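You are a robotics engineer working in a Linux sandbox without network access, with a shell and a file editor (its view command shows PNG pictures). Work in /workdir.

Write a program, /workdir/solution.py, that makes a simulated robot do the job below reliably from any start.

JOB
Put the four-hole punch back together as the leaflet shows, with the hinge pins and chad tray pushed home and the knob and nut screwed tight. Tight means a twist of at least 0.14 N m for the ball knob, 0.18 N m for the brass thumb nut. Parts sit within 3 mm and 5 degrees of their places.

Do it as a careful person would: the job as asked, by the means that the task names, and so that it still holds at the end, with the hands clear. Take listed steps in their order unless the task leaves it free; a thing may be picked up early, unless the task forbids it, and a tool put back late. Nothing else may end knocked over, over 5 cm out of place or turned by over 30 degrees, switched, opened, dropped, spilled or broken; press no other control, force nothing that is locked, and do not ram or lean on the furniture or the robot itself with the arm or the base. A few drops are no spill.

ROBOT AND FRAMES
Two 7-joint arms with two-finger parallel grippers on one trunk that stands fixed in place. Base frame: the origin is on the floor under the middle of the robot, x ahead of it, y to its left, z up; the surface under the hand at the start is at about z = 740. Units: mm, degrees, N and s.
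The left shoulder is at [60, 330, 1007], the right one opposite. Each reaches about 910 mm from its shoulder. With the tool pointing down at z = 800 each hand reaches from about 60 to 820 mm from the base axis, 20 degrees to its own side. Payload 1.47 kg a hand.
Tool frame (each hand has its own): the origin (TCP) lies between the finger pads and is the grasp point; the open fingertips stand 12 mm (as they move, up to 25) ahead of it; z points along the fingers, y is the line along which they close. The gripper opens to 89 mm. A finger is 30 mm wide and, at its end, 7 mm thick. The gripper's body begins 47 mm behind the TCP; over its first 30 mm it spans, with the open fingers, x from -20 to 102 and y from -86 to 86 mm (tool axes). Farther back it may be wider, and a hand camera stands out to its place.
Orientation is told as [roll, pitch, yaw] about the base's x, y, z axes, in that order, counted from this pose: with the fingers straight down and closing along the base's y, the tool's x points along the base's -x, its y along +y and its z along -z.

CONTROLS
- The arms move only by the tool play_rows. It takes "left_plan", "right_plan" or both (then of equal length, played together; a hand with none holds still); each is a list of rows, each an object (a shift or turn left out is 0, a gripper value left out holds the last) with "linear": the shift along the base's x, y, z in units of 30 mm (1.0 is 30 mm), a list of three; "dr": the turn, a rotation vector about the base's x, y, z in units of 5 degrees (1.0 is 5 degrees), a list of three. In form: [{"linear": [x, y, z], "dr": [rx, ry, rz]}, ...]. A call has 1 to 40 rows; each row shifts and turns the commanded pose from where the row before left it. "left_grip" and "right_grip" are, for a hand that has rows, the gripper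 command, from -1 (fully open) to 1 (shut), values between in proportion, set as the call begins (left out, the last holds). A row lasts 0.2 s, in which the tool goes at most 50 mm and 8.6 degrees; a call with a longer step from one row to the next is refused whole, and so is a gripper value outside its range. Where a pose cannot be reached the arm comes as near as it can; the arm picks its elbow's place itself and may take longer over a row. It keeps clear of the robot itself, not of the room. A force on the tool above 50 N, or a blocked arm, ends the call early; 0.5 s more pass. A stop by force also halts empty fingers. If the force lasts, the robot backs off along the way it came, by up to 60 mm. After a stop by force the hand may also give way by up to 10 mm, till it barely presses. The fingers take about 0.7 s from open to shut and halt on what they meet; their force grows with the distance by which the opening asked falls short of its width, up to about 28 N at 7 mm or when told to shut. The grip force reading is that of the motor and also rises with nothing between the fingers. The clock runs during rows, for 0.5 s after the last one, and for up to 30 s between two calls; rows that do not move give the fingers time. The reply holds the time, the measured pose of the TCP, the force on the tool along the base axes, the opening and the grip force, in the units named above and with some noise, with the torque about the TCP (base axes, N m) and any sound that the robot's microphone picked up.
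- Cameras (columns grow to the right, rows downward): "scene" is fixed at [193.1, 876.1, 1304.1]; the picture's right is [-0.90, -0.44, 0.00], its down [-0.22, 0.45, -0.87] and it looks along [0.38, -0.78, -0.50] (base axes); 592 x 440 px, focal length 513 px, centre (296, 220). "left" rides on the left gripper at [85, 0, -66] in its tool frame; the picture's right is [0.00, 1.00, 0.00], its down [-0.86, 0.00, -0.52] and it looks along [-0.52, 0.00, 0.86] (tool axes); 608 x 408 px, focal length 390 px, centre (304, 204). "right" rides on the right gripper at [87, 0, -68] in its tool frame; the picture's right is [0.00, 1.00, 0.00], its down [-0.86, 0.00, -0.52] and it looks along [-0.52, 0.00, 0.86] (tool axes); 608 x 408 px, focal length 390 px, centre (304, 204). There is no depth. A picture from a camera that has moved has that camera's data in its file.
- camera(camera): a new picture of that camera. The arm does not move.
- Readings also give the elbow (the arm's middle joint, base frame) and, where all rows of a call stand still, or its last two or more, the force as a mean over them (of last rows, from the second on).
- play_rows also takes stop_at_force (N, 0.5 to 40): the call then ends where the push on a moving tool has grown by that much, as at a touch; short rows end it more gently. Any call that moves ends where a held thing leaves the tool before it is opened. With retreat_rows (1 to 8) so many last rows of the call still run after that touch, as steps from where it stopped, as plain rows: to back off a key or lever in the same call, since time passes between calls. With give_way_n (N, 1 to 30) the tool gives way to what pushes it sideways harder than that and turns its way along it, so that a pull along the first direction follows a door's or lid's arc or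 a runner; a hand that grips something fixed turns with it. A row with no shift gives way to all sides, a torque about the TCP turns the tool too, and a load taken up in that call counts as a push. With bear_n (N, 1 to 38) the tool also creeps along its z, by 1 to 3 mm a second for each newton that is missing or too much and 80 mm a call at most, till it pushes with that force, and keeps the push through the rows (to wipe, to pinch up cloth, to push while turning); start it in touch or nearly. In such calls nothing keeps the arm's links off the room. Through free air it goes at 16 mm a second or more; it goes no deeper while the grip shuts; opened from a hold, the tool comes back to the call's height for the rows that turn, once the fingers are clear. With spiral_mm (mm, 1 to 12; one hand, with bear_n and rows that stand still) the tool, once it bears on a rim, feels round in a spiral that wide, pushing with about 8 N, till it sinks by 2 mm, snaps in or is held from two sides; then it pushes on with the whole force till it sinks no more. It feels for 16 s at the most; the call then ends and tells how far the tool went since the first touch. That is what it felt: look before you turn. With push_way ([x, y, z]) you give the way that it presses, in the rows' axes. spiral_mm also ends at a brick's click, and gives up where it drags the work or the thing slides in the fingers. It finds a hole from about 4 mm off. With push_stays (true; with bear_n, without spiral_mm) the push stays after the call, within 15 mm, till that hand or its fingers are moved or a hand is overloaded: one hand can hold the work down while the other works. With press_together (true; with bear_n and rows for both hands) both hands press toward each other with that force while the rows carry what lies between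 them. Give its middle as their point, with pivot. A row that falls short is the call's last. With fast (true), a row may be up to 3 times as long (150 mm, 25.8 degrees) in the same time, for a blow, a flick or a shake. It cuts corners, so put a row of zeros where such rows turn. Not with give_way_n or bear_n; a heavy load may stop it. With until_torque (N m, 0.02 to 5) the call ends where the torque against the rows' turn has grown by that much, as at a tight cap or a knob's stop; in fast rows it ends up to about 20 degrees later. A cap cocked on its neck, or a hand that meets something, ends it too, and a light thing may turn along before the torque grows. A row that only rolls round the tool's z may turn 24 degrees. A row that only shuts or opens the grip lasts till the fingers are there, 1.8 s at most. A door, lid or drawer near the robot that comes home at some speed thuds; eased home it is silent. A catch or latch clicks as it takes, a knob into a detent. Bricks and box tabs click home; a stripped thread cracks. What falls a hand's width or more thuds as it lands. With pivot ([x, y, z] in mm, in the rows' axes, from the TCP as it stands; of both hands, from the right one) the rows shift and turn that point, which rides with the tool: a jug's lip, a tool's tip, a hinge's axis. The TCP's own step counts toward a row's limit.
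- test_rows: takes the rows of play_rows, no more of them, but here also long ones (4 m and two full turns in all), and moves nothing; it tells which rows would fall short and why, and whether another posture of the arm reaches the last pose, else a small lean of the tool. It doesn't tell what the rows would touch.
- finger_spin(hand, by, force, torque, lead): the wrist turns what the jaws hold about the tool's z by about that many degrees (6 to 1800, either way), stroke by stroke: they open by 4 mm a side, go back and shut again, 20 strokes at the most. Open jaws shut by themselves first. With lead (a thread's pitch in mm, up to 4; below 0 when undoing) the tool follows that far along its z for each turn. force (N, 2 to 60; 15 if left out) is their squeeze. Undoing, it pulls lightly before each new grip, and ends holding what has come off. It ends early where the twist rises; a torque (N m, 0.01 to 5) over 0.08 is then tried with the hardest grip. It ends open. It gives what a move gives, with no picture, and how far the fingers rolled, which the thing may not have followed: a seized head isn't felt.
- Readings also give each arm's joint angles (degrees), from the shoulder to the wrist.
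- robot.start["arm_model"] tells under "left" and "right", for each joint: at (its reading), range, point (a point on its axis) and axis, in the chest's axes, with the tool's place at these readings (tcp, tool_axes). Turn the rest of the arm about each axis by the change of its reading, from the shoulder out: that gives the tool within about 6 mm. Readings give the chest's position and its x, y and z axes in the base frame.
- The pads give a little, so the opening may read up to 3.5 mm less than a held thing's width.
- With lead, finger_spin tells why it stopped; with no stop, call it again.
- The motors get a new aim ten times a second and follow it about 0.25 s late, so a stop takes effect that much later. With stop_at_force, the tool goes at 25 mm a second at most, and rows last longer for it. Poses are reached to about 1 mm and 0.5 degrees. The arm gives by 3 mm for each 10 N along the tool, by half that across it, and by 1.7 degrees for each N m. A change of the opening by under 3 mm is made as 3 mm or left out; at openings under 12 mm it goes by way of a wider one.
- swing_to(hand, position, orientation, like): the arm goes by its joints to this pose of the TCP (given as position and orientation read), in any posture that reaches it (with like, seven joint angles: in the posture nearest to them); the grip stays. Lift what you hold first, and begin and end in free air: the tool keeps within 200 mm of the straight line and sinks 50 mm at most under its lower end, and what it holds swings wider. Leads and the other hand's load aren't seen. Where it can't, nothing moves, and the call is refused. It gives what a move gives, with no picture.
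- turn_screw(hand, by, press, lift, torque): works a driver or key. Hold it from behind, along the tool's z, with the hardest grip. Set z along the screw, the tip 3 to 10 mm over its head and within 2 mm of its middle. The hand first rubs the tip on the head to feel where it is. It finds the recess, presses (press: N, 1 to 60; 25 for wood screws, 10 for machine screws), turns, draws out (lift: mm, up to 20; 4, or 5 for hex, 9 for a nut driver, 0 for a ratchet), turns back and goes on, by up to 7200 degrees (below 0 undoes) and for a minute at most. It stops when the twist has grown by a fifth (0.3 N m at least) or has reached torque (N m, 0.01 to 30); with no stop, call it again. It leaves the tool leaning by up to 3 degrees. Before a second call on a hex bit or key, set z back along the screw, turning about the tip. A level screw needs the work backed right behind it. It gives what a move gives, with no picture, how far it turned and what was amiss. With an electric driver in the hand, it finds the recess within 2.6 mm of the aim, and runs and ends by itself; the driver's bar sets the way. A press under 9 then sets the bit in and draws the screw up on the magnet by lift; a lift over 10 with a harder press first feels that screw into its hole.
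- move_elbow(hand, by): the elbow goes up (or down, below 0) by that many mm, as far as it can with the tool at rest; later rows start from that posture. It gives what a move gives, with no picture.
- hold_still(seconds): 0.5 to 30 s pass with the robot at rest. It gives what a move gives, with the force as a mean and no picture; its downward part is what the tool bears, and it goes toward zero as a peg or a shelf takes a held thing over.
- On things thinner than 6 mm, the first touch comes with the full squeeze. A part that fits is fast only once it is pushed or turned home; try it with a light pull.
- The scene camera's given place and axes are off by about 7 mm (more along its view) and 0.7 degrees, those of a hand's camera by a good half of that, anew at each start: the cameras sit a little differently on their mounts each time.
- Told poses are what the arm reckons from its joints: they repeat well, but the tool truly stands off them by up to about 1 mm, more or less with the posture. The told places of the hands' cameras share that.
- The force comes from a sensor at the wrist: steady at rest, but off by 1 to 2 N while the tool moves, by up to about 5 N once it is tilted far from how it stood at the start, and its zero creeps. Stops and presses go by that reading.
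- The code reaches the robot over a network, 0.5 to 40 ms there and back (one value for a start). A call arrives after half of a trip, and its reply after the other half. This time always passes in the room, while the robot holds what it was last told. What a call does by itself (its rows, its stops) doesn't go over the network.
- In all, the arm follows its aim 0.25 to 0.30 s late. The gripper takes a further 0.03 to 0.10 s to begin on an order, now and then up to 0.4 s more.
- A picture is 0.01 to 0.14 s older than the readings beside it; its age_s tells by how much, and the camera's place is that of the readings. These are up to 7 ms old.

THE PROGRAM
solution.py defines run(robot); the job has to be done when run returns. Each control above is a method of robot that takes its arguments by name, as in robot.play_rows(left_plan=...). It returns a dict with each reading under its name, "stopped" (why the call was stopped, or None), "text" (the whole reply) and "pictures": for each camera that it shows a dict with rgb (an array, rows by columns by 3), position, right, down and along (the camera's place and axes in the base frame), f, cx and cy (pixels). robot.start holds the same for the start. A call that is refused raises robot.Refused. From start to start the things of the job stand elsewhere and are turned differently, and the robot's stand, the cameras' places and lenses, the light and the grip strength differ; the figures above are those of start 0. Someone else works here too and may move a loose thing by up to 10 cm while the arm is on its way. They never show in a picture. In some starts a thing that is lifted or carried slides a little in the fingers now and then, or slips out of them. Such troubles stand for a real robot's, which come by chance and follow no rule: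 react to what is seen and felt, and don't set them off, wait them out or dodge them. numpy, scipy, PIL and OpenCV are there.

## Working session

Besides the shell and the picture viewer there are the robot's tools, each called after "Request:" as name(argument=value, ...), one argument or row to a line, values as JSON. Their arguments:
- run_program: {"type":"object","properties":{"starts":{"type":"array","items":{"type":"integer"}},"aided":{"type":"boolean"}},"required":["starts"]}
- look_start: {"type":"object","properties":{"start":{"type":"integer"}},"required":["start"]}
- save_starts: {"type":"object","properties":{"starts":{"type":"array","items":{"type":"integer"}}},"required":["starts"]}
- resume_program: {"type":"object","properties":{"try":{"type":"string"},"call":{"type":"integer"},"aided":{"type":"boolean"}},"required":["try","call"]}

Start 0 reads:
t: 0.0
left_position: [393.2, 245.3, 1053.1]
left_orientation: [0.0, 0.1, 0.2]
left_force: [0.0, 0.0, 0.0]
left_moment: [0.0, 0.0, 0.0]
left_width: 88.8
left_finger_force: 0.1
left_joint angles: [60.6, -34.0, -35.0, 127.2, -18.9, 82.2, -146.8]
left_elbow: [22.9, 455.9, 1274.0]
right_position: [376.6, -107.0, 1072.0]
right_orientation: [0.0, 0.0, 0.0]
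right_force: [0.0, 0.0, 0.0]
right_moment: [0.0, 0.0, 0.0]
right_width: 88.8
right_finger_force: 0.1
right_joint angles: [53.7, -18.6, -15.6, 117.8, -5.0, 80.2, -140.2]
right_elbow: [43.9, -375.2, 1301.0]
chest position: [0.1, 0.1, 1007.1]
chest axes: [[1.0, 0.0002, 0.0], [-0.0002, 1.0, 0.0], [0.0, 0.0, 1.0]]
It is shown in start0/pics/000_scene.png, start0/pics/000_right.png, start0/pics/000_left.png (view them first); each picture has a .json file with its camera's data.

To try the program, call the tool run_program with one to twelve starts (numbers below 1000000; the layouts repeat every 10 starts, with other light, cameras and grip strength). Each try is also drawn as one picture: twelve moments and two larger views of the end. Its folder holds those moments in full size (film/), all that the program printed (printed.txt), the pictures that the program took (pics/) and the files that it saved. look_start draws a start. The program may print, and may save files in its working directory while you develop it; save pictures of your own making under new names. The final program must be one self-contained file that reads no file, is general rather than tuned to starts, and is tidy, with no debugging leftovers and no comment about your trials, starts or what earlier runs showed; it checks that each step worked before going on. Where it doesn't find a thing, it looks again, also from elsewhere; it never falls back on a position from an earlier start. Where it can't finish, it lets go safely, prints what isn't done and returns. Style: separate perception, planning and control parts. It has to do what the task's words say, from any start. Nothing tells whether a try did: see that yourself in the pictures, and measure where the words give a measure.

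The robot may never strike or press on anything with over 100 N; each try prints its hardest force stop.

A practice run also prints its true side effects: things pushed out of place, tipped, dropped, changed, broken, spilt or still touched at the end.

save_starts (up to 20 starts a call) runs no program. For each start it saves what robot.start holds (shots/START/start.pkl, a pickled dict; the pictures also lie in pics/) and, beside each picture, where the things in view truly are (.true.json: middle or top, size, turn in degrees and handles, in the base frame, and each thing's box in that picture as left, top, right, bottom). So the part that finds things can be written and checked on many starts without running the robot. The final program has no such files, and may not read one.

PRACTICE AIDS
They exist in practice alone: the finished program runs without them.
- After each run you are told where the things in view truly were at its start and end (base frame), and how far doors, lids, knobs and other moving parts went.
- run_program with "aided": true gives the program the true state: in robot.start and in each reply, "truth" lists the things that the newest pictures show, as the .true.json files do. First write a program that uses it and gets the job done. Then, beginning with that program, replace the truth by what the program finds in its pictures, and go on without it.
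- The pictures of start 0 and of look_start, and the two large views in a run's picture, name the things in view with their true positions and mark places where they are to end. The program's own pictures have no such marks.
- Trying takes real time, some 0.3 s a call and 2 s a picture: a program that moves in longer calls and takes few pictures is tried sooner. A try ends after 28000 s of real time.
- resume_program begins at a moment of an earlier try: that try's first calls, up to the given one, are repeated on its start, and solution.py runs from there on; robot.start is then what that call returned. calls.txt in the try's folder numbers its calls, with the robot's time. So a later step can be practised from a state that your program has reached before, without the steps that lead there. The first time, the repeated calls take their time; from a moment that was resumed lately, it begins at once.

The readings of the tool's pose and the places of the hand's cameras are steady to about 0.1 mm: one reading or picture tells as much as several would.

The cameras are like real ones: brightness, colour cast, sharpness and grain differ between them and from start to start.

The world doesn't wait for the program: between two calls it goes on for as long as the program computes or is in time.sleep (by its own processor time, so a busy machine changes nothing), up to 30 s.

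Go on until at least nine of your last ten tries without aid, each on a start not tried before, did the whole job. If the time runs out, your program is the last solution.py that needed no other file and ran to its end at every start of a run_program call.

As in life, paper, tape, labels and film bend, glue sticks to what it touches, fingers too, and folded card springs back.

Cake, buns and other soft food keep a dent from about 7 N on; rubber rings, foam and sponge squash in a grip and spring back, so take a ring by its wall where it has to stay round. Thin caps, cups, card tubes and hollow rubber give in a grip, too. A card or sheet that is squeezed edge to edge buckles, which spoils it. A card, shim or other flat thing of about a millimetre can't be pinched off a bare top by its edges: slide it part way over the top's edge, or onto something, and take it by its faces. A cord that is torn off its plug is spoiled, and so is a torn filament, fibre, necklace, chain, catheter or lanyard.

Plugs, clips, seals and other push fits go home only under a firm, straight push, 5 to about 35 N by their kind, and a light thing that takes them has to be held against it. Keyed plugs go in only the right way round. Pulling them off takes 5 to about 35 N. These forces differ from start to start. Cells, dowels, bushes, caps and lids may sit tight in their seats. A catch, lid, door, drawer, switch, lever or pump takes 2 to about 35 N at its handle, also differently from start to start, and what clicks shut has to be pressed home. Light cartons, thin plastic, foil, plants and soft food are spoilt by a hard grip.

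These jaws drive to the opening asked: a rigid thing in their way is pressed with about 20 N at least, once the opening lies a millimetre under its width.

```bash
cd /workdir && ls -laR . | head -50 && cat start0/pics/*.json; nproc; free -g; python3 -c "import cv2, scipy, numpy; print(cv2.__version__, scipy.__version__, numpy.__version__)"; python3 --version
```

```text
.:
total 16
drwxr-xr-x  4 agent agent 4096 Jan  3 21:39 .
drwxr-xr-x 22 root  root  4096 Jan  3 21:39 ..
drwxr-xr-x  2 agent agent 4096 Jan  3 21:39 pics
drwxr-xr-x  3 agent agent 4096 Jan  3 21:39 start0

./pics:
total 8
drwxr-xr-x 2 agent agent 4096 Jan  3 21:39 .
drwxr-xr-x 4 agent agent 4096 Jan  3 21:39 ..

./start0:
total 12
drwxr-xr-x 3 agent agent 4096 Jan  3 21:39 .
drwxr-xr-x 4 agent agent 4096 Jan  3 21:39 ..
drwxr-xr-x 2 agent agent 4096 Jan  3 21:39 pics

./start0/pics:
total 1124
drwxr-xr-x 2 agent agent   4096 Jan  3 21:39 .
drwxr-xr-x 3 agent agent   4096 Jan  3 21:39 ..
-rw-r--r-- 1 agent agent    192 Jan  1  1970 000_left.json
-rw-r--r-- 1 agent agent 308382 Jan  1  1970 000_left.png
-rw-r--r-- 1 agent agent    194 Jan  1  1970 000_right.json
-rw-r--r-- 1 agent agent 370961 Jan  1  1970 000_right.png
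-rw-r--r-- 1 agent agent    193 Jan  1  1970 000_scene.json
-rw-r--r-- 1 agent agent 445332 Jan  1  1970 000_scene.png
{"position": [307.8, 245.6, 1117.8], "right": [-0.0018, 1.0, 0.0013], "down": [0.8561, 0.0008, 0.5169], "along": [0.5169, 0.002, -0.8561], "f": 389.9, "cx": 304.0, "cy": 204.0, "age_s": 0.026}{"position": [290.2, -107.6, 1139.9], "right": [0.0008, 1.0, 0.0014], "down": [0.8556, -0.0014, 0.5178], "along": [0.5178, 0.0007, -0.8556], "f": 389.9, "cx": 304.0, "cy": 204.0, "age_s": 0.024}{"position": [193.1, 876.1, 1304.1], "right": [-0.899, -0.438, 0.0], "down": [-0.2186, 0.4486, -0.8666], "along": [0.3796, -0.779, -0.499], "f": 513.1, "cx": 296.0, "cy": 220.0, "age_s": 0.027}2
               total        used        free      shared  buff/cache   available
Mem:               3           0           3           0           0           3
Swap:              0           0           0
4.12.0 1.16.1 2.3.5
Python 3.13.15
```

View /workdir/start0/pics/000_scene.png

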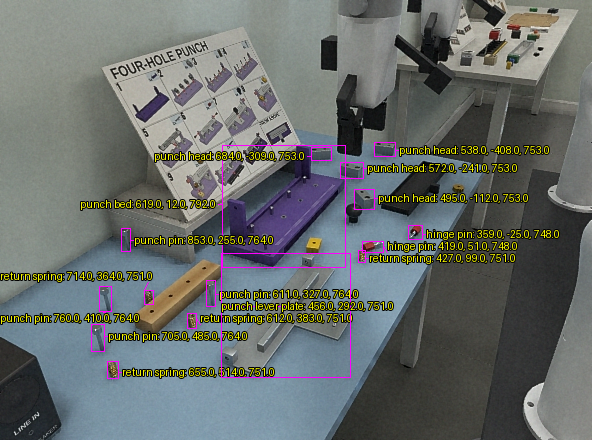

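View /workdir/start0/pics/000_right.png

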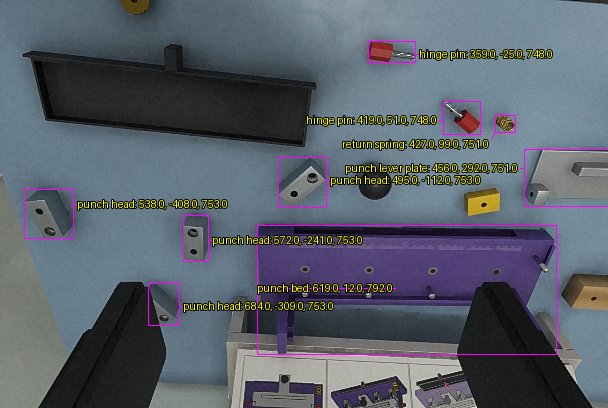

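View /workdir/start0/pics/000_left.png

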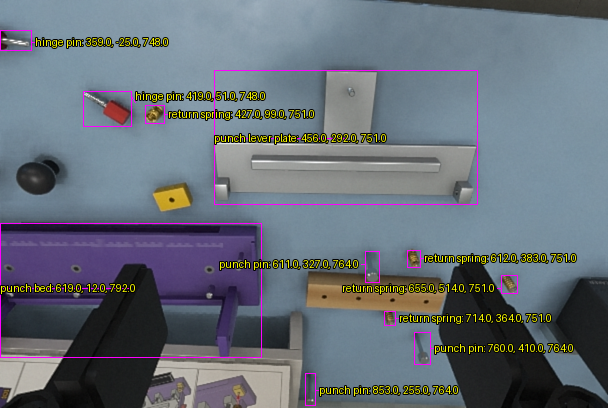

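Request:
save_starts(
  starts=[0,1,2,3,4,5,6,7,8,9],
)

```text
shots/0: start.pkl, pics/000_scene.true.json, pics/000_right.true.json, pics/000_left.true.json
shots/1: start.pkl, pics/000_scene.true.json, pics/000_right.true.json, pics/000_left.true.json
shots/2: start.pkl, pics/000_scene.true.json, pics/000_right.true.json, pics/000_left.true.json
shots/3: start.pkl, pics/000_scene.true.json, pics/000_right.true.json, pics/000_left.true.json
shots/4: start.pkl, pics/000_scene.true.json, pics/000_right.true.json, pics/000_left.true.json
shots/5: start.pkl, pics/000_scene.true.json, pics/000_right.true.json, pics/000_left.true.json
shots/6: start.pkl, pics/000_scene.true.json, pics/000_right.true.json, pics/000_left.true.json
shots/7: start.pkl, pics/000_scene.true.json, pics/000_right.true.json, pics/000_left.true.json
shots/8: start.pkl, pics/000_scene.true.json, pics/000_right.true.json, pics/000_left.true.json
shots/9: start.pkl, pics/000_scene.true.json, pics/000_right.true.json, pics/000_left.true.json
```

```bash
cd /workdir && ls shots/0 shots/0/pics; cat shots/0/pics/000_scene.true.json; echo; python3 -c "
import pickle
s=pickle.load(open('shots/0/start.pkl','rb'))
for k,v in s.items():
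    if k=='pictures':
        for c,p in v.items(): print(c,{a:(b if a!='rgb' else b.shape) for a,b in p.items()})
    else: print(k,':',v)
"
```

```text
shots/0:
pics
start.pkl

shots/0/pics:
000_left.json
000_left.png
000_left.true.json
000_right.json
000_right.png
000_right.true.json
000_scene.json
000_scene.png
000_scene.true.json
{"time_s": 0.0, "things": [{"name": "punch bed", "centre": [619.0, 12.0, 792.0], "size": [356.0, 112.0, 105.0], "yaw": -91.0, "tilt": 0, "foot_top_z": [740.0, 845.0], "box": [222, 145, 345, 267]}, {"name": "punch head", "centre": [495.0, -112.0, 753.0], "size": [24.0, 51.0, 26.0], "yaw": -136.0, "tilt": 0, "foot_top_z": [740.0, 766.0], "box": [354, 189, 374, 209]}, {"name": "return spring", "centre": [655.0, 514.0, 751.0], "size": [12.0, 11.0, 22.0], "yaw": 33.0, "tilt": 0, "foot_top_z": [740.0, 762.0], "box": [107, 361, 118, 378]}, {"name": "punch pin", "centre": [853.0, 255.0, 764.0], "size": [14.0, 14.0, 48.0], "yaw": -107.0, "tilt": 0, "foot_top_z": [740.0, 788.0], "box": [121, 228, 130, 251]}, {"name": "punch head", "centre": [538.0, -408.0, 753.0], "size": [24.0, 51.0, 26.0], "yaw": 96.0, "tilt": 0, "foot_top_z": [740.0, 766.0], "box": [374, 142, 395, 156]}, {"name": "return spring", "centre": [612.0, 383.0, 751.0], "size": [12.0, 11.0, 22.0], "yaw": 24.0, "tilt": 0, "foot_top_z": [740.0, 762.0], "box": [187, 313, 196, 328]}, {"name": "punch pin", "centre": [760.0, 410.0, 764.0], "size": [14.0, 14.0, 48.0], "yaw": 25.0, "tilt": 0, "foot_top_z": [740.0, 788.0], "box": [99, 286, 111, 311]}, {"name": "punch head", "centre": [572.0, -241.0, 753.0], "size": [24.0, 51.0, 26.0], "yaw": -97.0, "tilt": 0, "foot_top_z": [740.0, 766.0], "box": [340, 162, 363, 178]}, {"name": "return spring", "centre": [427.0, 99.0, 751.0], "size": [12.0, 11.0,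 22.0], "yaw": -95.0, "tilt": 0, "foot_top_z": [740.0, 762.0], "box": [358, 250, 365, 262]}, {"name": "punch pin", "centre": [611.0, 327.0, 764.0], "size": [14.0, 14.0, 48.0], "yaw": 36.0, "tilt": 0, "foot_top_z": [740.0, 788.0], "box": [206, 280, 215, 306]}, {"name": "punch head", "centre": [684.0, -309.0, 753.0], "size": [24.0, 51.0, 26.0], "yaw": 123.0, "tilt": 0, "foot_top_z": [740.0, 766.0], "box": [311, 147, 331, 160]}, {"name": "return spring", "centre": [714.0, 364.0, 751.0], "size": [12.0, 11.0, 22.0], "yaw": 38.0, "tilt": 0, "foot_top_z": [740.0, 762.0], "box": [144, 290, 153, 304]}, {"name": "punch pin", "centre": [705.0, 485.0, 764.0], "size": [14.0, 14.0, 48.0], "yaw": 6.0, "tilt": 0, "foot_top_z": [740.0, 788.0], "box": [91, 324, 104, 351]}, {"name": "punch lever plate", "centre": [456.0, 292.0, 751.0], "size": [280.0, 136.0, 23.0], "yaw": -91.0, "tilt": 0, "foot_top_z": [740.0, 763.0], "box": [221, 253, 350, 377]}, {"name": "hinge pin", "centre": [419.0, 51.0, 748.0], "size": [17.0, 17.0, 44.0], "yaw": -37.0, "tilt": 90, "foot_top_z": [737.0, 759.0], "box": [362, 241, 383, 252]}, {"name": "hinge pin", "centre": [359.0, -25.0, 748.0], "size": [17.0, 17.0, 44.0], "yaw": -8.0, "tilt": 90, "foot_top_z": [737.0, 759.0], "box": [408, 225, 422, 239]}]}
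stopped : None
text : t: 0.0
left_position: [393.2, 245.3, 1053.1]
left_orientation: [0.0, 0.1, 0.2]
left_force: [0.0, 0.0, 0.0]
left_moment: [0.0, 0.0, 0.0]
left_width: 88.8
left_finger_force: 0.1
left_joint angles: [60.6, -34.0, -35.0, 127.2, -18.9, 82.2, -146.8]
left_elbow: [22.9, 455.9, 1274.0]
right_position: [376.6, -107.0, 1072.0]
right_orientation: [0.0, 0.0, 0.0]
right_force: [0.0, 0.0, 0.0]
right_moment: [0.0, 0.0, 0.0]
right_width: 88.8
right_finger_force: 0.1
right_joint angles: [53.7, -18.6, -15.6, 117.8, -5.0, 80.2, -140.2]
right_elbow: [43.9, -375.2, 1301.0]
chest position: [0.1, 0.1, 1007.1]
chest axes: [[1.0, 0.0002, 0.0], [-0.0002, 1.0, 0.0], [0.0, 0.0, 1.0]]
t : 0.0
left_position : [393.2, 245.3, 1053.1]
left_orientation : [0.0, 0.1, 0.2]
left_force : [0.0, 0.0, 0.0]
left_moment : [0.0, 0.0, 0.0]
left_width : 88.8
left_finger_force : 0.1
left_joint angles : [60.6, -34.0, -35.0, 127.2, -18.9, 82.2, -146.8]
left_elbow : [22.9, 455.9, 1274.0]
right_position : [376.6, -107.0, 1072.0]
right_orientation : [0.0, 0.0, 0.0]
right_force : [0.0, 0.0, 0.0]
right_moment : [0.0, 0.0, 0.0]
right_width : 88.8
right_finger_force : 0.1
right_joint angles : [53.7, -18.6, -15.6, 117.8, -5.0, 80.2, -140.2]
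right_elbow : [43.9, -375.2, 1301.0]
chest position : [0.1, 0.1, 1007.1]
chest axes : [[1.0, 0.0002, 0.0], [-0.0002, 1.0, 0.0], [0.0, 0.0, 1.0]]
scene {'position': array([ 193.1,  876.1, 1304.1]), 'right': array([-0.899, -0.438,  0.   ]), 'down': array([-0.2186,  0.4486, -0.8666]), 'along': array([ 0.3796, -0.779 , -0.499 ]), 'f': 513.1, 'cx': 296.0, 'cy': 220.0, 'age_s': 0.027, 'rgb': (440, 592, 3)}
right {'position': array([ 290.2, -107.6, 1139.9]), 'right': array([8.0e-04, 1.0e+00, 1.4e-03]), 'down': array([ 0.8556, -0.0014,  0.5178]), 'along': array([ 5.178e-01,  7.000e-04, -8.556e-01]), 'f': 389.9, 'cx': 304.0, 'cy': 204.0, 'age_s': 0.024, 'rgb': (408, 608, 3)}
left {'position': array([ 307.8,  245.6, 1117.8]), 'right': array([-0.0018,  1.    ,  0.0013]), 'down': array([8.561e-01, 8.000e-04, 5.169e-01]), 'along': array([ 0.5169,  0.002 , -0.8561]), 'f': 389.9, 'cx': 304.0, 'cy': 204.0, 'age_s': 0.026, 'rgb': (408, 608, 3)}
arm_model : {'left': {'at': [60.57, -33.95, -35.04, 127.17, -18.85, 82.18, -146.76], 'range': [[-175.0, 175.0], [-116.0, 118.0], [-175.0, 175.0], [-3.0, 181.0], [-175.0, 175.0], [-95.0, 178.0], [-175.0, 175.0]], 'point': [[60.0, 330.0, 0.0], [60.0, 330.0, 0.0], [-20.4, 472.5, 243.1], [23.4, 456.3, 267.1], [329.8, 286.7, 292.9], [329.8, 286.7, 292.9], [393.4, 245.2, 195.8]], 'axis': [[0.0, 0.0, -1.0], [0.871, 0.4913, 0.0], [0.2744, -0.4864, -0.8295], [0.4792, 0.8171, -0.3206], [-0.8301, 0.5405, 0.1368], [0.5456, 0.8381, -0.0005], [0.0009, 0.0, 1.0]], 'slides': [False, False, False, False, False, False, False], 'tcp': [393.3, 245.2, 46.0], 'tool_axes': [[-1.0, -0.003, 0.0009], [-0.003, 1.0, 0.0], [-0.0009, 0.0, -1.0]]}, 'right': {'at': [53.74, -18.62, -15.58, 117.8, -5.0, 80.19, -140.23], 'range': [[-175.0, 175.0], [-116.0, 118.0], [-175.0, 175.0],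 [-3.0, 181.0], [-175.0, 175.0], [-95.0, 178.0], [-175.0, 175.0]], 'point': [[60.0, -330.0, 0.0], [60.0, -330.0, 0.0], [4.7, -405.4, 277.7], [44.4, -375.1, 293.8], [318.1, -155.9, 311.7], [318.1, -155.9, 311.7], [376.5, -107.2, 214.7]], 'axis': [[0.0, 0.0, 1.0], [-0.8063, 0.5915, 0.0], [-0.1889, -0.2574, 0.9477], [-0.6262, 0.7749, 0.0857], [0.7572, 0.6307, -0.17], [-0.64, 0.7684, -0.0001], [0.0003, 0.0002, -1.0]], 'slides': [False, False, False, False, False, False, False], 'tcp': [376.6, -107.2, 64.9], 'tool_axes': [[-1.0, -0.0004, -0.0003], [-0.0004, 1.0, 0.0002], [0.0003, 0.0002, -1.0]]}}
```

```bash
cd /workdir && python3 -c "
import json,pickle
for s in range(10):
    seen={}
    for c in ['scene','left','right']:
        for t in json.load(open(f'shots/{s}/pics/000_{c}.true.json'))['things']:
            seen[(t['name'],tuple(t['centre']))]=t
    st=pickle.load(open(f'shots/{s}/start.pkl','rb'))
    print('---',s, st['left_position'], st['right_position'], st['pictures']['scene']['position'], st['pictures']['scene']['f'],st['pictures']['left']['f'],st['pictures']['left']['rgb'].shape, st['chest position'])
    for k in sorted(seen):
        t=seen[k]; print('  ',t['name'],t['centre'],t['size'],t['yaw'],t['tilt'],t['foot_top_z'],{a:b for a,b in t.items() if a not in ('name','centre','size','yaw','tilt','foot_top_z','box')} or '')
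"
python3 -c "
import pickle,numpy as np
from PIL import Image
for g in range(2):
  rows=[]
  for s in range(5*g,5*g+5):
    st=pickle.load(open(f'/workdir/shots/{s}/start.pkl','rb'))
    r=[]
    for c in ['scene','right','left']:
        im=st['pictures'][c]['rgb']; p=np.zeros((440,620,3),np.uint8); p[:min(440,im.shape[0]),:min(620,im.shape[1])]=im[:440,:620]; r.append(p)
    rows.append(np.hstack(r))
  Image.fromarray(np.vstack(rows)).save(f'/workdir/pics/all{g}.png')
"
```

```text
--- 0 [393.2, 245.3, 1053.1] [376.6, -107.0, 1072.0] [ 193.1  876.1 1304.1] 513.1 389.9 (408, 608, 3) [0.1, 0.1, 1007.1]
   hinge pin [359.0, -25.0, 748.0] [17.0, 17.0, 44.0] -8.0 90 [737.0, 759.0] 
   hinge pin [419.0, 51.0, 748.0] [17.0, 17.0, 44.0] -37.0 90 [737.0, 759.0] 
   punch bed [619.0, 12.0, 792.0] [356.0, 112.0, 105.0] -91.0 0 [740.0, 845.0] 
   punch head [495.0, -112.0, 753.0] [24.0, 51.0, 26.0] -136.0 0 [740.0, 766.0] 
   punch head [538.0, -408.0, 753.0] [24.0, 51.0, 26.0] 96.0 0 [740.0, 766.0] 
   punch head [572.0, -241.0, 753.0] [24.0, 51.0, 26.0] -97.0 0 [740.0, 766.0] 
   punch head [684.0, -309.0, 753.0] [24.0, 51.0, 26.0] 123.0 0 [740.0, 766.0] 
   punch lever plate [456.0, 292.0, 751.0] [280.0, 136.0, 23.0] -91.0 0 [740.0, 763.0] 
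   punch pin [611.0, 327.0, 764.0] [14.0, 14.0, 48.0] 36.0 0 [740.0, 788.0] 
   punch pin [705.0, 485.0, 764.0] [14.0, 14.0, 48.0] 6.0 0 [740.0, 788.0] 
   punch pin [760.0, 410.0, 764.0] [14.0, 14.0, 48.0] 25.0 0 [740.0, 788.0] 
   punch pin [853.0, 255.0, 764.0] [14.0, 14.0, 48.0] -107.0 0 [740.0, 788.0] 
   return spring [427.0, 99.0, 751.0] [12.0, 11.0, 22.0] -95.0 0 [740.0, 762.0] 
   return spring [612.0, 383.0, 751.0] [12.0, 11.0, 22.0] 24.0 0 [740.0, 762.0] 
   return spring [655.0, 514.0, 751.0] [12.0, 11.0, 22.0] 33.0 0 [740.0, 762.0] 
   return spring [714.0, 364.0, 751.0] [12.0, 11.0, 22.0] 38.0 0 [740.0, 762.0] 
--- 1 [396.9, 238.3, 1050.4] [424.1, -185.5, 1033.6] [-103.1 1168.2 1124.3] 604.4 389.9 (408, 608, 3) [0.2, 0.2, 1007.1]
   hinge pin [296.0, -99.0, 745.0] [17.0, 17.0, 44.0] 12.0 90 [734.0, 756.0] 
   hinge pin [333.0, -29.0, 745.0] [17.0, 17.0, 44.0] -19.0 90 [734.0, 756.0] 
   punch bed [542.0, -76.0, 790.0] [356.0, 112.0, 105.0] -91.0 0 [737.0, 842.0] 
   punch head [353.0, -167.0, 750.0] [24.0, 51.0, 26.0] 165.0 0 [737.0, 763.0] 
   punch head [431.0, -129.0, 750.0] [24.0, 51.0, 26.0] -34.0 0 [737.0, 763.0] 
   punch head [473.0, -478.0, 750.0] [24.0, 51.0, 26.0] 144.0 0 [737.0, 763.0] 
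   punch head [564.0, -353.0, 750.0] [24.0, 51.0, 26.0] -83.0 0 [737.0, 763.0] 
   punch lever plate [362.0, 228.0, 749.0] [280.0, 136.0, 23.0] -89.0 0 [737.0, 761.0] 
   punch pin [372.0, 43.0, 761.0] [14.0, 14.0, 48.0] 168.0 0 [737.0, 785.0] 
   punch pin [445.0, 1.0, 761.0] [14.0, 14.0, 48.0] -131.0 0 [737.0, 785.0] 
   punch pin [462.0, 428.0, 761.0] [14.0, 14.0, 48.0] -75.0 0 [737.0, 785.0] 
   punch pin [527.0, 167.0, 761.0] [14.0, 14.0, 48.0] -122.0 0 [737.0, 785.0] 
   return spring [514.0, 313.0, 748.0] [12.0, 11.0, 22.0] -92.0 0 [737.0, 759.0] 
   return spring [680.0, 228.0, 748.0] [12.0, 11.0, 22.0] -112.0 0 [737.0, 759.0] 
   return spring [685.0, 294.0, 748.0] [12.0, 11.0, 22.0] -140.0 0 [737.0, 759.0] 
   return spring [743.0, 349.0, 748.0] [12.0, 11.0, 22.0] -5.0 0 [737.0, 759.0] 
--- 2 [374.1, 532.8, 1092.9] [461.6, 33.7, 1027.2] [  75.5 1096.5 1189. ] 585.4 389.9 (408, 608, 3) [0.1, -0.0, 1006.7]
   hinge pin [334.0, 130.0, 742.0] [17.0, 17.0, 44.0] 8.0 90 [731.0, 753.0] 
   hinge pin [426.0, 109.0, 742.0] [17.0, 17.0, 44.0] -28.0 90 [731.0, 753.0] 
   punch bed [529.0, 160.0, 786.0] [356.0, 112.0, 105.0] -83.0 0 [734.0, 839.0] 
   punch head [512.0, -245.0, 747.0] [24.0, 51.0, 26.0] 124.0 0 [734.0, 760.0] 
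   punch head [575.0, -84.0, 747.0] [24.0, 51.0, 26.0] -163.0 0 [734.0, 760.0] 
   punch head [586.0, -203.0, 747.0] [24.0, 51.0, 26.0] 126.0 0 [734.0, 760.0] 
   punch head [654.0, -164.0, 747.0] [24.0, 51.0, 26.0] -7.0 0 [734.0, 760.0] 
   punch lever plate [316.0, 404.0, 745.0] [280.0, 136.0, 23.0] -74.0 0 [734.0, 757.0] 
   punch pin [308.0, 624.0, 758.0] [14.0, 14.0, 48.0] -174.0 0 [734.0, 782.0] 
   punch pin [428.0, 573.0, 758.0] [14.0, 14.0, 48.0] 115.0 0 [734.0, 782.0] 
   punch pin [444.0, 659.0, 758.0] [14.0, 14.0, 48.0] -29.0 0 [734.0, 782.0] 
   punch pin [655.0, 426.0, 758.0] [14.0, 14.0, 48.0] -9.0 0 [734.0, 782.0] 
   return spring [439.0, 536.0, 745.0] [12.0, 11.0, 22.0] 177.0 0 [734.0, 756.0] 
   return spring [459.0, 479.0, 745.0] [12.0, 11.0, 22.0] 64.0 0 [734.0, 756.0] 
   return spring [598.0, 624.0, 745.0] [12.0, 11.0, 22.0] -116.0 0 [734.0, 756.0] 
   return spring [622.0, 671.0, 745.0] [12.0, 11.0, 22.0] 100.0 0 [734.0, 756.0] 
--- 3 [383.1, 260.5, 1063.3] [384.1, -73.8, 1072.5] [ -41.8  793.2 1218.7] 507.3 389.9 (408, 608, 3) [0.0, -0.0, 1007.1]
   hinge pin [339.0, 132.0, 738.0] [17.0, 17.0, 44.0] 8.0 90 [727.0, 749.0] 
   hinge pin [392.0, 79.0, 738.0] [17.0, 17.0, 44.0] 7.0 90 [727.0, 749.0] 
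   punch bed [555.0, 28.0, 783.0] [356.0, 112.0, 105.0] -91.0 0 [730.0, 835.0] 
   punch head [367.0, -1.0, 743.0] [24.0, 51.0, 26.0] 162.0 0 [730.0, 756.0] 
   punch head [454.0, -278.0, 743.0] [24.0, 51.0, 26.0] 134.0 0 [730.0, 756.0] 
   punch head [554.0, -382.0, 743.0] [24.0, 51.0, 26.0] -58.0 0 [730.0, 756.0] 
   punch head [658.0, -275.0, 743.0] [24.0, 51.0, 26.0] -32.0 0 [730.0, 756.0] 
   punch lever plate [343.0, 324.0, 742.0] [280.0, 136.0, 23.0] -81.0 0 [730.0, 753.0] 
   punch pin [464.0, 308.0, 754.0] [14.0, 14.0, 48.0] 49.0 0 [730.0, 778.0] 
   punch pin [497.0, 402.0, 754.0] [14.0, 14.0, 48.0] 119.0 0 [730.0, 778.0] 
   punch pin [681.0, 476.0, 754.0] [14.0, 14.0, 48.0] -63.0 0 [730.0, 778.0] 
   punch pin [729.0, 432.0, 754.0] [14.0, 14.0, 48.0] 12.0 0 [730.0, 778.0] 
   return spring [494.0, 345.0, 741.0] [12.0, 11.0, 22.0] -86.0 0 [730.0, 752.0] 
   return spring [521.0, 514.0, 741.0] [12.0, 11.0, 22.0] -148.0 0 [730.0, 752.0] 
   return spring [552.0, 372.0, 741.0] [12.0, 11.0, 22.0] -26.0 0 [730.0, 752.0] 
   return spring [704.0, 351.0, 741.0] [12.0, 11.0, 22.0] 89.0 0 [730.0, 752.0] 
--- 4 [370.1, 127.6, 1096.5] [431.8, -166.3, 1013.8] [  97.8  811.  1197.7] 507.0 389.9 (408, 608, 3) [-0.1, -0.0, 1007.0]
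   hinge pin [386.0, 78.0, 756.0] [17.0, 17.0, 44.0] -30.0 90 [745.0, 767.0] 
   hinge pin [449.0, -23.0, 756.0] [17.0, 17.0, 44.0] -22.0 90 [745.0, 767.0] 
   punch bed [615.0, 48.0, 801.0] [356.0, 112.0, 105.0] -91.0 0 [748.0, 853.0] 
   punch head [514.0, -142.0, 761.0] [24.0, 51.0, 26.0] -31.0 0 [748.0, 774.0] 
   punch head [566.0, -358.0, 761.0] [24.0, 51.0, 26.0] -127.0 0 [748.0, 774.0] 
   punch head [688.0, -342.0, 761.0] [24.0, 51.0, 26.0] -152.0 0 [748.0, 774.0] 
   punch head [738.0, -260.0, 761.0] [24.0, 51.0, 26.0] 42.0 0 [748.0, 774.0] 
   punch lever plate [440.0, 311.0, 760.0] [280.0, 136.0, 23.0] -89.0 0 [748.0, 771.0] 
   punch pin [532.0, -35.0, 772.0] [14.0, 14.0, 48.0] 92.0 0 [748.0, 796.0] 
   punch pin [615.0, 485.0, 772.0] [14.0, 14.0, 48.0] -171.0 0 [748.0, 796.0] 
   punch pin [723.0, 350.0, 772.0] [14.0, 14.0, 48.0] 26.0 0 [748.0, 796.0] 
   punch pin [818.0, 264.0, 772.0] [14.0, 14.0, 48.0] 136.0 0 [748.0, 796.0] 
   return spring [528.0, 68.0, 759.0] [12.0, 11.0, 22.0] -27.0 0 [748.0, 770.0] 
   return spring [645.0, 456.0, 759.0] [12.0, 11.0, 22.0] -88.0 0 [748.0, 770.0] 
   return spring [686.0, 339.0, 759.0] [12.0, 11.0, 22.0] -3.0 0 [748.0, 770.0] 
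   return spring [694.0, 423.0, 759.0] [12.0, 11.0, 22.0] 43.0 0 [748.0, 770.0] 
--- 5 [480.9, 445.2, 1067.8] [504.6, -4.1, 1063.6] [  92.  1014.1 1227. ] 575.3 389.9 (408, 608, 3) [-0.1, -0.1, 1006.9]
   hinge pin [273.0, 118.0, 752.0] [17.0, 17.0, 44.0] 11.0 90 [741.0, 763.0] 
   hinge pin [329.0, 79.0, 752.0] [17.0, 17.0, 44.0] -20.0 90 [741.0, 763.0] 
   punch bed [520.0, 134.0, 797.0] [356.0, 112.0, 105.0] -91.0 0 [744.0, 849.0] 
   punch head [487.0, -105.0, 757.0] [24.0, 51.0, 26.0] 9.0 0 [744.0, 770.0] 
   punch head [593.0, -281.0, 757.0] [24.0, 51.0, 26.0] 13.0 0 [744.0, 770.0] 
   punch head [599.0, -111.0, 757.0] [24.0, 51.0, 26.0] 97.0 0 [744.0, 770.0] 
   punch head [607.0, -186.0, 757.0] [24.0, 51.0, 26.0] -36.0 0 [744.0, 770.0] 
   punch lever plate [345.0, 407.0, 756.0] [280.0, 136.0, 23.0] -85.0 0 [744.0, 767.0] 
   punch pin [441.0, 452.0, 768.0] [14.0, 14.0, 48.0] -54.0 0 [744.0, 792.0] 
   punch pin [449.0, 578.0, 768.0] [14.0, 14.0, 48.0] -62.0 0 [744.0, 792.0] 
   punch pin [504.0, 638.0, 768.0] [14.0, 14.0, 48.0] -5.0 0 [744.0, 792.0] 
   punch pin [599.0, 504.0, 768.0] [14.0, 14.0, 48.0] -160.0 0 [744.0, 792.0] 
   return spring [228.0, 267.0, 755.0] [12.0, 11.0, 22.0] -37.0 0 [744.0, 766.0] 
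   return spring [483.0, 596.0, 755.0] [12.0, 11.0, 22.0] -59.0 0 [744.0, 766.0] 
   return spring [641.0, 484.0, 755.0] [12.0, 11.0, 22.0] -10.0 0 [744.0, 766.0] 
   return spring [662.0, 399.0, 755.0] [12.0, 11.0, 22.0] 122.0 0 [744.0, 766.0] 
--- 6 [454.2, 403.4, 1049.5] [461.9, -28.1, 1049.7] [-134.9  805.5 1238. ] 529.3 389.9 (408, 608, 3) [0.1, -0.0, 1007.0]
   hinge pin [324.0, 219.0, 753.0] [17.0, 17.0, 44.0] -26.0 90 [742.0, 765.0] 
   hinge pin [336.0, 94.0, 753.0] [17.0, 17.0, 44.0] -3.0 90 [742.0, 765.0] 
   punch bed [549.0, 173.0, 798.0] [356.0, 112.0, 105.0] -86.0 0 [746.0, 851.0] 
   punch head [443.0, 56.0, 759.0] [24.0, 51.0, 26.0] -109.0 0 [746.0, 772.0] 
   punch head [531.0, -136.0, 759.0] [24.0, 51.0, 26.0] 109.0 0 [746.0, 772.0] 
   punch head [582.0, -205.0, 759.0] [24.0, 51.0, 26.0] 91.0 0 [746.0, 772.0] 
   punch head [753.0, -115.0, 759.0] [24.0, 51.0, 26.0] 19.0 0 [746.0, 772.0] 
   punch lever plate [358.0, 422.0, 757.0] [280.0, 136.0, 23.0] -85.0 0 [746.0, 769.0] 
   punch pin [387.0, 144.0, 770.0] [14.0, 14.0, 48.0] -63.0 0 [746.0, 794.0] 
   punch pin [440.0, 259.0, 770.0] [14.0, 14.0, 48.0] 108.0 0 [746.0, 794.0] 
   punch pin [485.0, 411.0, 770.0] [14.0, 14.0, 48.0] 75.0 0 [746.0, 794.0] 
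   punch pin [562.0, 596.0, 770.0] [14.0, 14.0, 48.0] -3.0 0 [746.0, 794.0] 
   return spring [428.0, 118.0, 757.0] [12.0, 11.0, 22.0] -160.0 0 [746.0, 768.0] 
   return spring [469.0, 489.0, 757.0] [12.0, 11.0, 22.0] 112.0 0 [746.0, 768.0] 
   return spring [524.0, 587.0, 757.0] [12.0, 11.0, 22.0] -92.0 0 [746.0, 768.0] 
   return spring [637.0, 428.0, 757.0] [12.0, 11.0, 22.0] 22.0 0 [746.0, 768.0] 
--- 7 [451.7, 101.6, 1010.1] [436.2, -245.7, 1021.5] [-158.7 -815.4 1197.2] 604.4 389.9 (408, 608, 3) [0.0, 0.1, 1007.0]
   hinge pin [277.0, -145.0, 740.0] [17.0, 17.0, 44.0] 6.0 90 [729.0, 751.0] 
   hinge pin [355.0, -196.0, 740.0] [17.0, 17.0, 44.0] -15.0 90 [729.0, 751.0] 
   punch bed [551.0, -154.0, 784.0] [356.0, 112.0, 105.0] -91.0 0 [732.0, 837.0] 
   punch head [260.0, -312.0, 745.0] [24.0, 51.0, 26.0] -176.0 0 [732.0, 758.0] 
   punch head [455.0, -482.0, 745.0] [24.0, 51.0, 26.0] 69.0 0 [732.0, 758.0] 
   punch head [535.0, -599.0, 745.0] [24.0, 51.0, 26.0] -29.0 0 [732.0, 758.0] 
   punch head [572.0, -412.0, 745.0] [24.0, 51.0, 26.0] -92.0 0 [732.0, 758.0] 
   punch lever plate [350.0, 102.0, 743.0] [280.0, 136.0, 23.0] -91.0 0 [732.0, 755.0] 
   punch pin [431.0, -115.0, 756.0] [14.0, 14.0, 48.0] -128.0 0 [732.0, 780.0] 
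   punch pin [463.0, -48.0, 756.0] [14.0, 14.0, 48.0] -109.0 0 [732.0, 780.0] 
   punch pin [520.0, 202.0, 756.0] [14.0, 14.0, 48.0] 61.0 0 [732.0, 780.0] 
   punch pin [537.0, 342.0, 756.0] [14.0, 14.0, 48.0] 58.0 0 [732.0, 780.0] 
   return spring [619.0, 276.0, 743.0] [12.0, 11.0, 22.0] -102.0 0 [732.0, 754.0] 
   return spring [639.0, 77.0, 743.0] [12.0, 11.0, 22.0] 162.0 0 [732.0, 754.0] 
   return spring [700.0, 214.0, 743.0] [12.0, 11.0, 22.0] 79.0 0 [732.0, 754.0] 
   return spring [720.0, 73.0, 743.0] [12.0, 11.0, 22.0] -48.0 0 [732.0, 754.0] 
--- 8 [418.4, 331.7, 1036.7] [456.9, -74.6, 1028.5] [  89.6  886.2 1138. ] 604.4 389.9 (408, 608, 3) [0.1, -0.0, 1007.1]
   hinge pin [401.0, 23.0, 742.0] [17.0, 17.0, 44.0] 32.0 90 [730.0, 753.0] 
   hinge pin [469.0, -164.0, 742.0] [17.0, 17.0, 44.0] 40.0 90 [730.0, 753.0] 
   punch bed [603.0, 36.0, 786.0] [356.0, 112.0, 105.0] -87.0 0 [734.0, 839.0] 
   punch head [486.0, -261.0, 747.0] [24.0, 51.0, 26.0] 63.0 0 [734.0, 760.0] 
   punch head [515.0, -373.0, 747.0] [24.0, 51.0, 26.0] -71.0 0 [734.0, 760.0] 
   punch head [606.0, -294.0, 747.0] [24.0, 51.0, 26.0] 57.0 0 [734.0, 760.0] 
   punch head [729.0, -274.0, 747.0] [24.0, 51.0, 26.0] 116.0 0 [734.0, 760.0] 
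   punch lever plate [397.0, 261.0, 745.0] [280.0, 136.0, 23.0] -109.0 0 [734.0, 757.0] 
   punch pin [535.0, 520.0, 758.0] [14.0, 14.0, 48.0] -20.0 0 [734.0, 782.0] 
   punch pin [608.0, 521.0, 758.0] [14.0, 14.0, 48.0] -24.0 0 [734.0, 782.0] 
   punch pin [609.0, 446.0, 758.0] [14.0, 14.0, 48.0] -51.0 0 [734.0, 782.0] 
   punch pin [685.0, 272.0, 739.0] [14.0, 14.0, 48.0] -170.0 84 [728.0, 750.0] 
   return spring [382.0, 449.0, 745.0] [12.0, 11.0, 22.0] -177.0 0 [734.0, 756.0] 
   return spring [548.0, 356.0, 745.0] [12.0, 11.0, 22.0] -126.0 0 [734.0, 756.0] 
   return spring [563.0, 289.0, 745.0] [12.0, 11.0, 22.0] 114.0 0 [734.0, 756.0] 
   return spring [693.0, 358.0, 745.0] [12.0, 11.0, 22.0] 102.0 0 [734.0, 756.0] 
--- 9 [467.7, 189.1, 985.1] [444.6, -130.0, 993.2] [ 249.8  840.3 1094.5] 563.8 389.9 (408, 608, 3) [-0.0, -0.2, 1007.1]
   hinge pin [364.0, -1.0, 739.0] [17.0, 17.0, 44.0] -34.0 90 [727.0, 750.0] 
   hinge pin [469.0, -18.0, 739.0] [17.0, 17.0, 44.0] 14.0 90 [727.0, 750.0] 
   punch bed [590.0, -96.0, 783.0] [356.0, 112.0, 105.0] -95.0 0 [731.0, 836.0] 
   punch head [498.0, -516.0, 744.0] [24.0, 51.0, 26.0] 31.0 0 [731.0, 757.0] 
   punch head [529.0, -440.0, 744.0] [24.0, 51.0, 26.0] 130.0 0 [731.0, 757.0] 
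   punch head [543.0, -326.0, 744.0] [24.0, 51.0, 26.0] 4.0 0 [731.0, 757.0] 
   punch head [661.0, -438.0, 744.0] [24.0, 51.0, 26.0] 162.0 0 [731.0, 757.0] 
   punch lever plate [440.0, 176.0, 742.0] [280.0, 136.0, 23.0] -95.0 0 [731.0, 754.0] 
   punch pin [714.0, 154.0, 755.0] [14.0, 14.0, 48.0] -140.0 0 [731.0, 779.0] 
   punch pin [722.0, 220.0, 755.0] [14.0, 14.0, 48.0] -146.0 0 [731.0, 779.0] 
   punch pin [725.0, 362.0, 755.0] [14.0, 14.0, 48.0] -174.0 0 [731.0, 779.0] 
   punch pin [794.0, 268.0, 755.0] [14.0, 14.0, 48.0] -101.0 0 [731.0, 779.0] 
   return spring [493.0, 354.0, 742.0] [12.0, 11.0, 22.0] -103.0 0 [731.0, 753.0] 
   return spring [515.0, -17.0, 742.0] [12.0, 11.0, 22.0] -82.0 0 [731.0, 753.0] 
   return spring [534.0, 118.0, 742.0] [12.0, 11.0, 22.0] 68.0 0 [731.0, 753.0] 
   return spring [717.0, 396.0, 742.0] [12.0, 11.0, 22.0] -82.0 0 [731.0, 753.0] 
```

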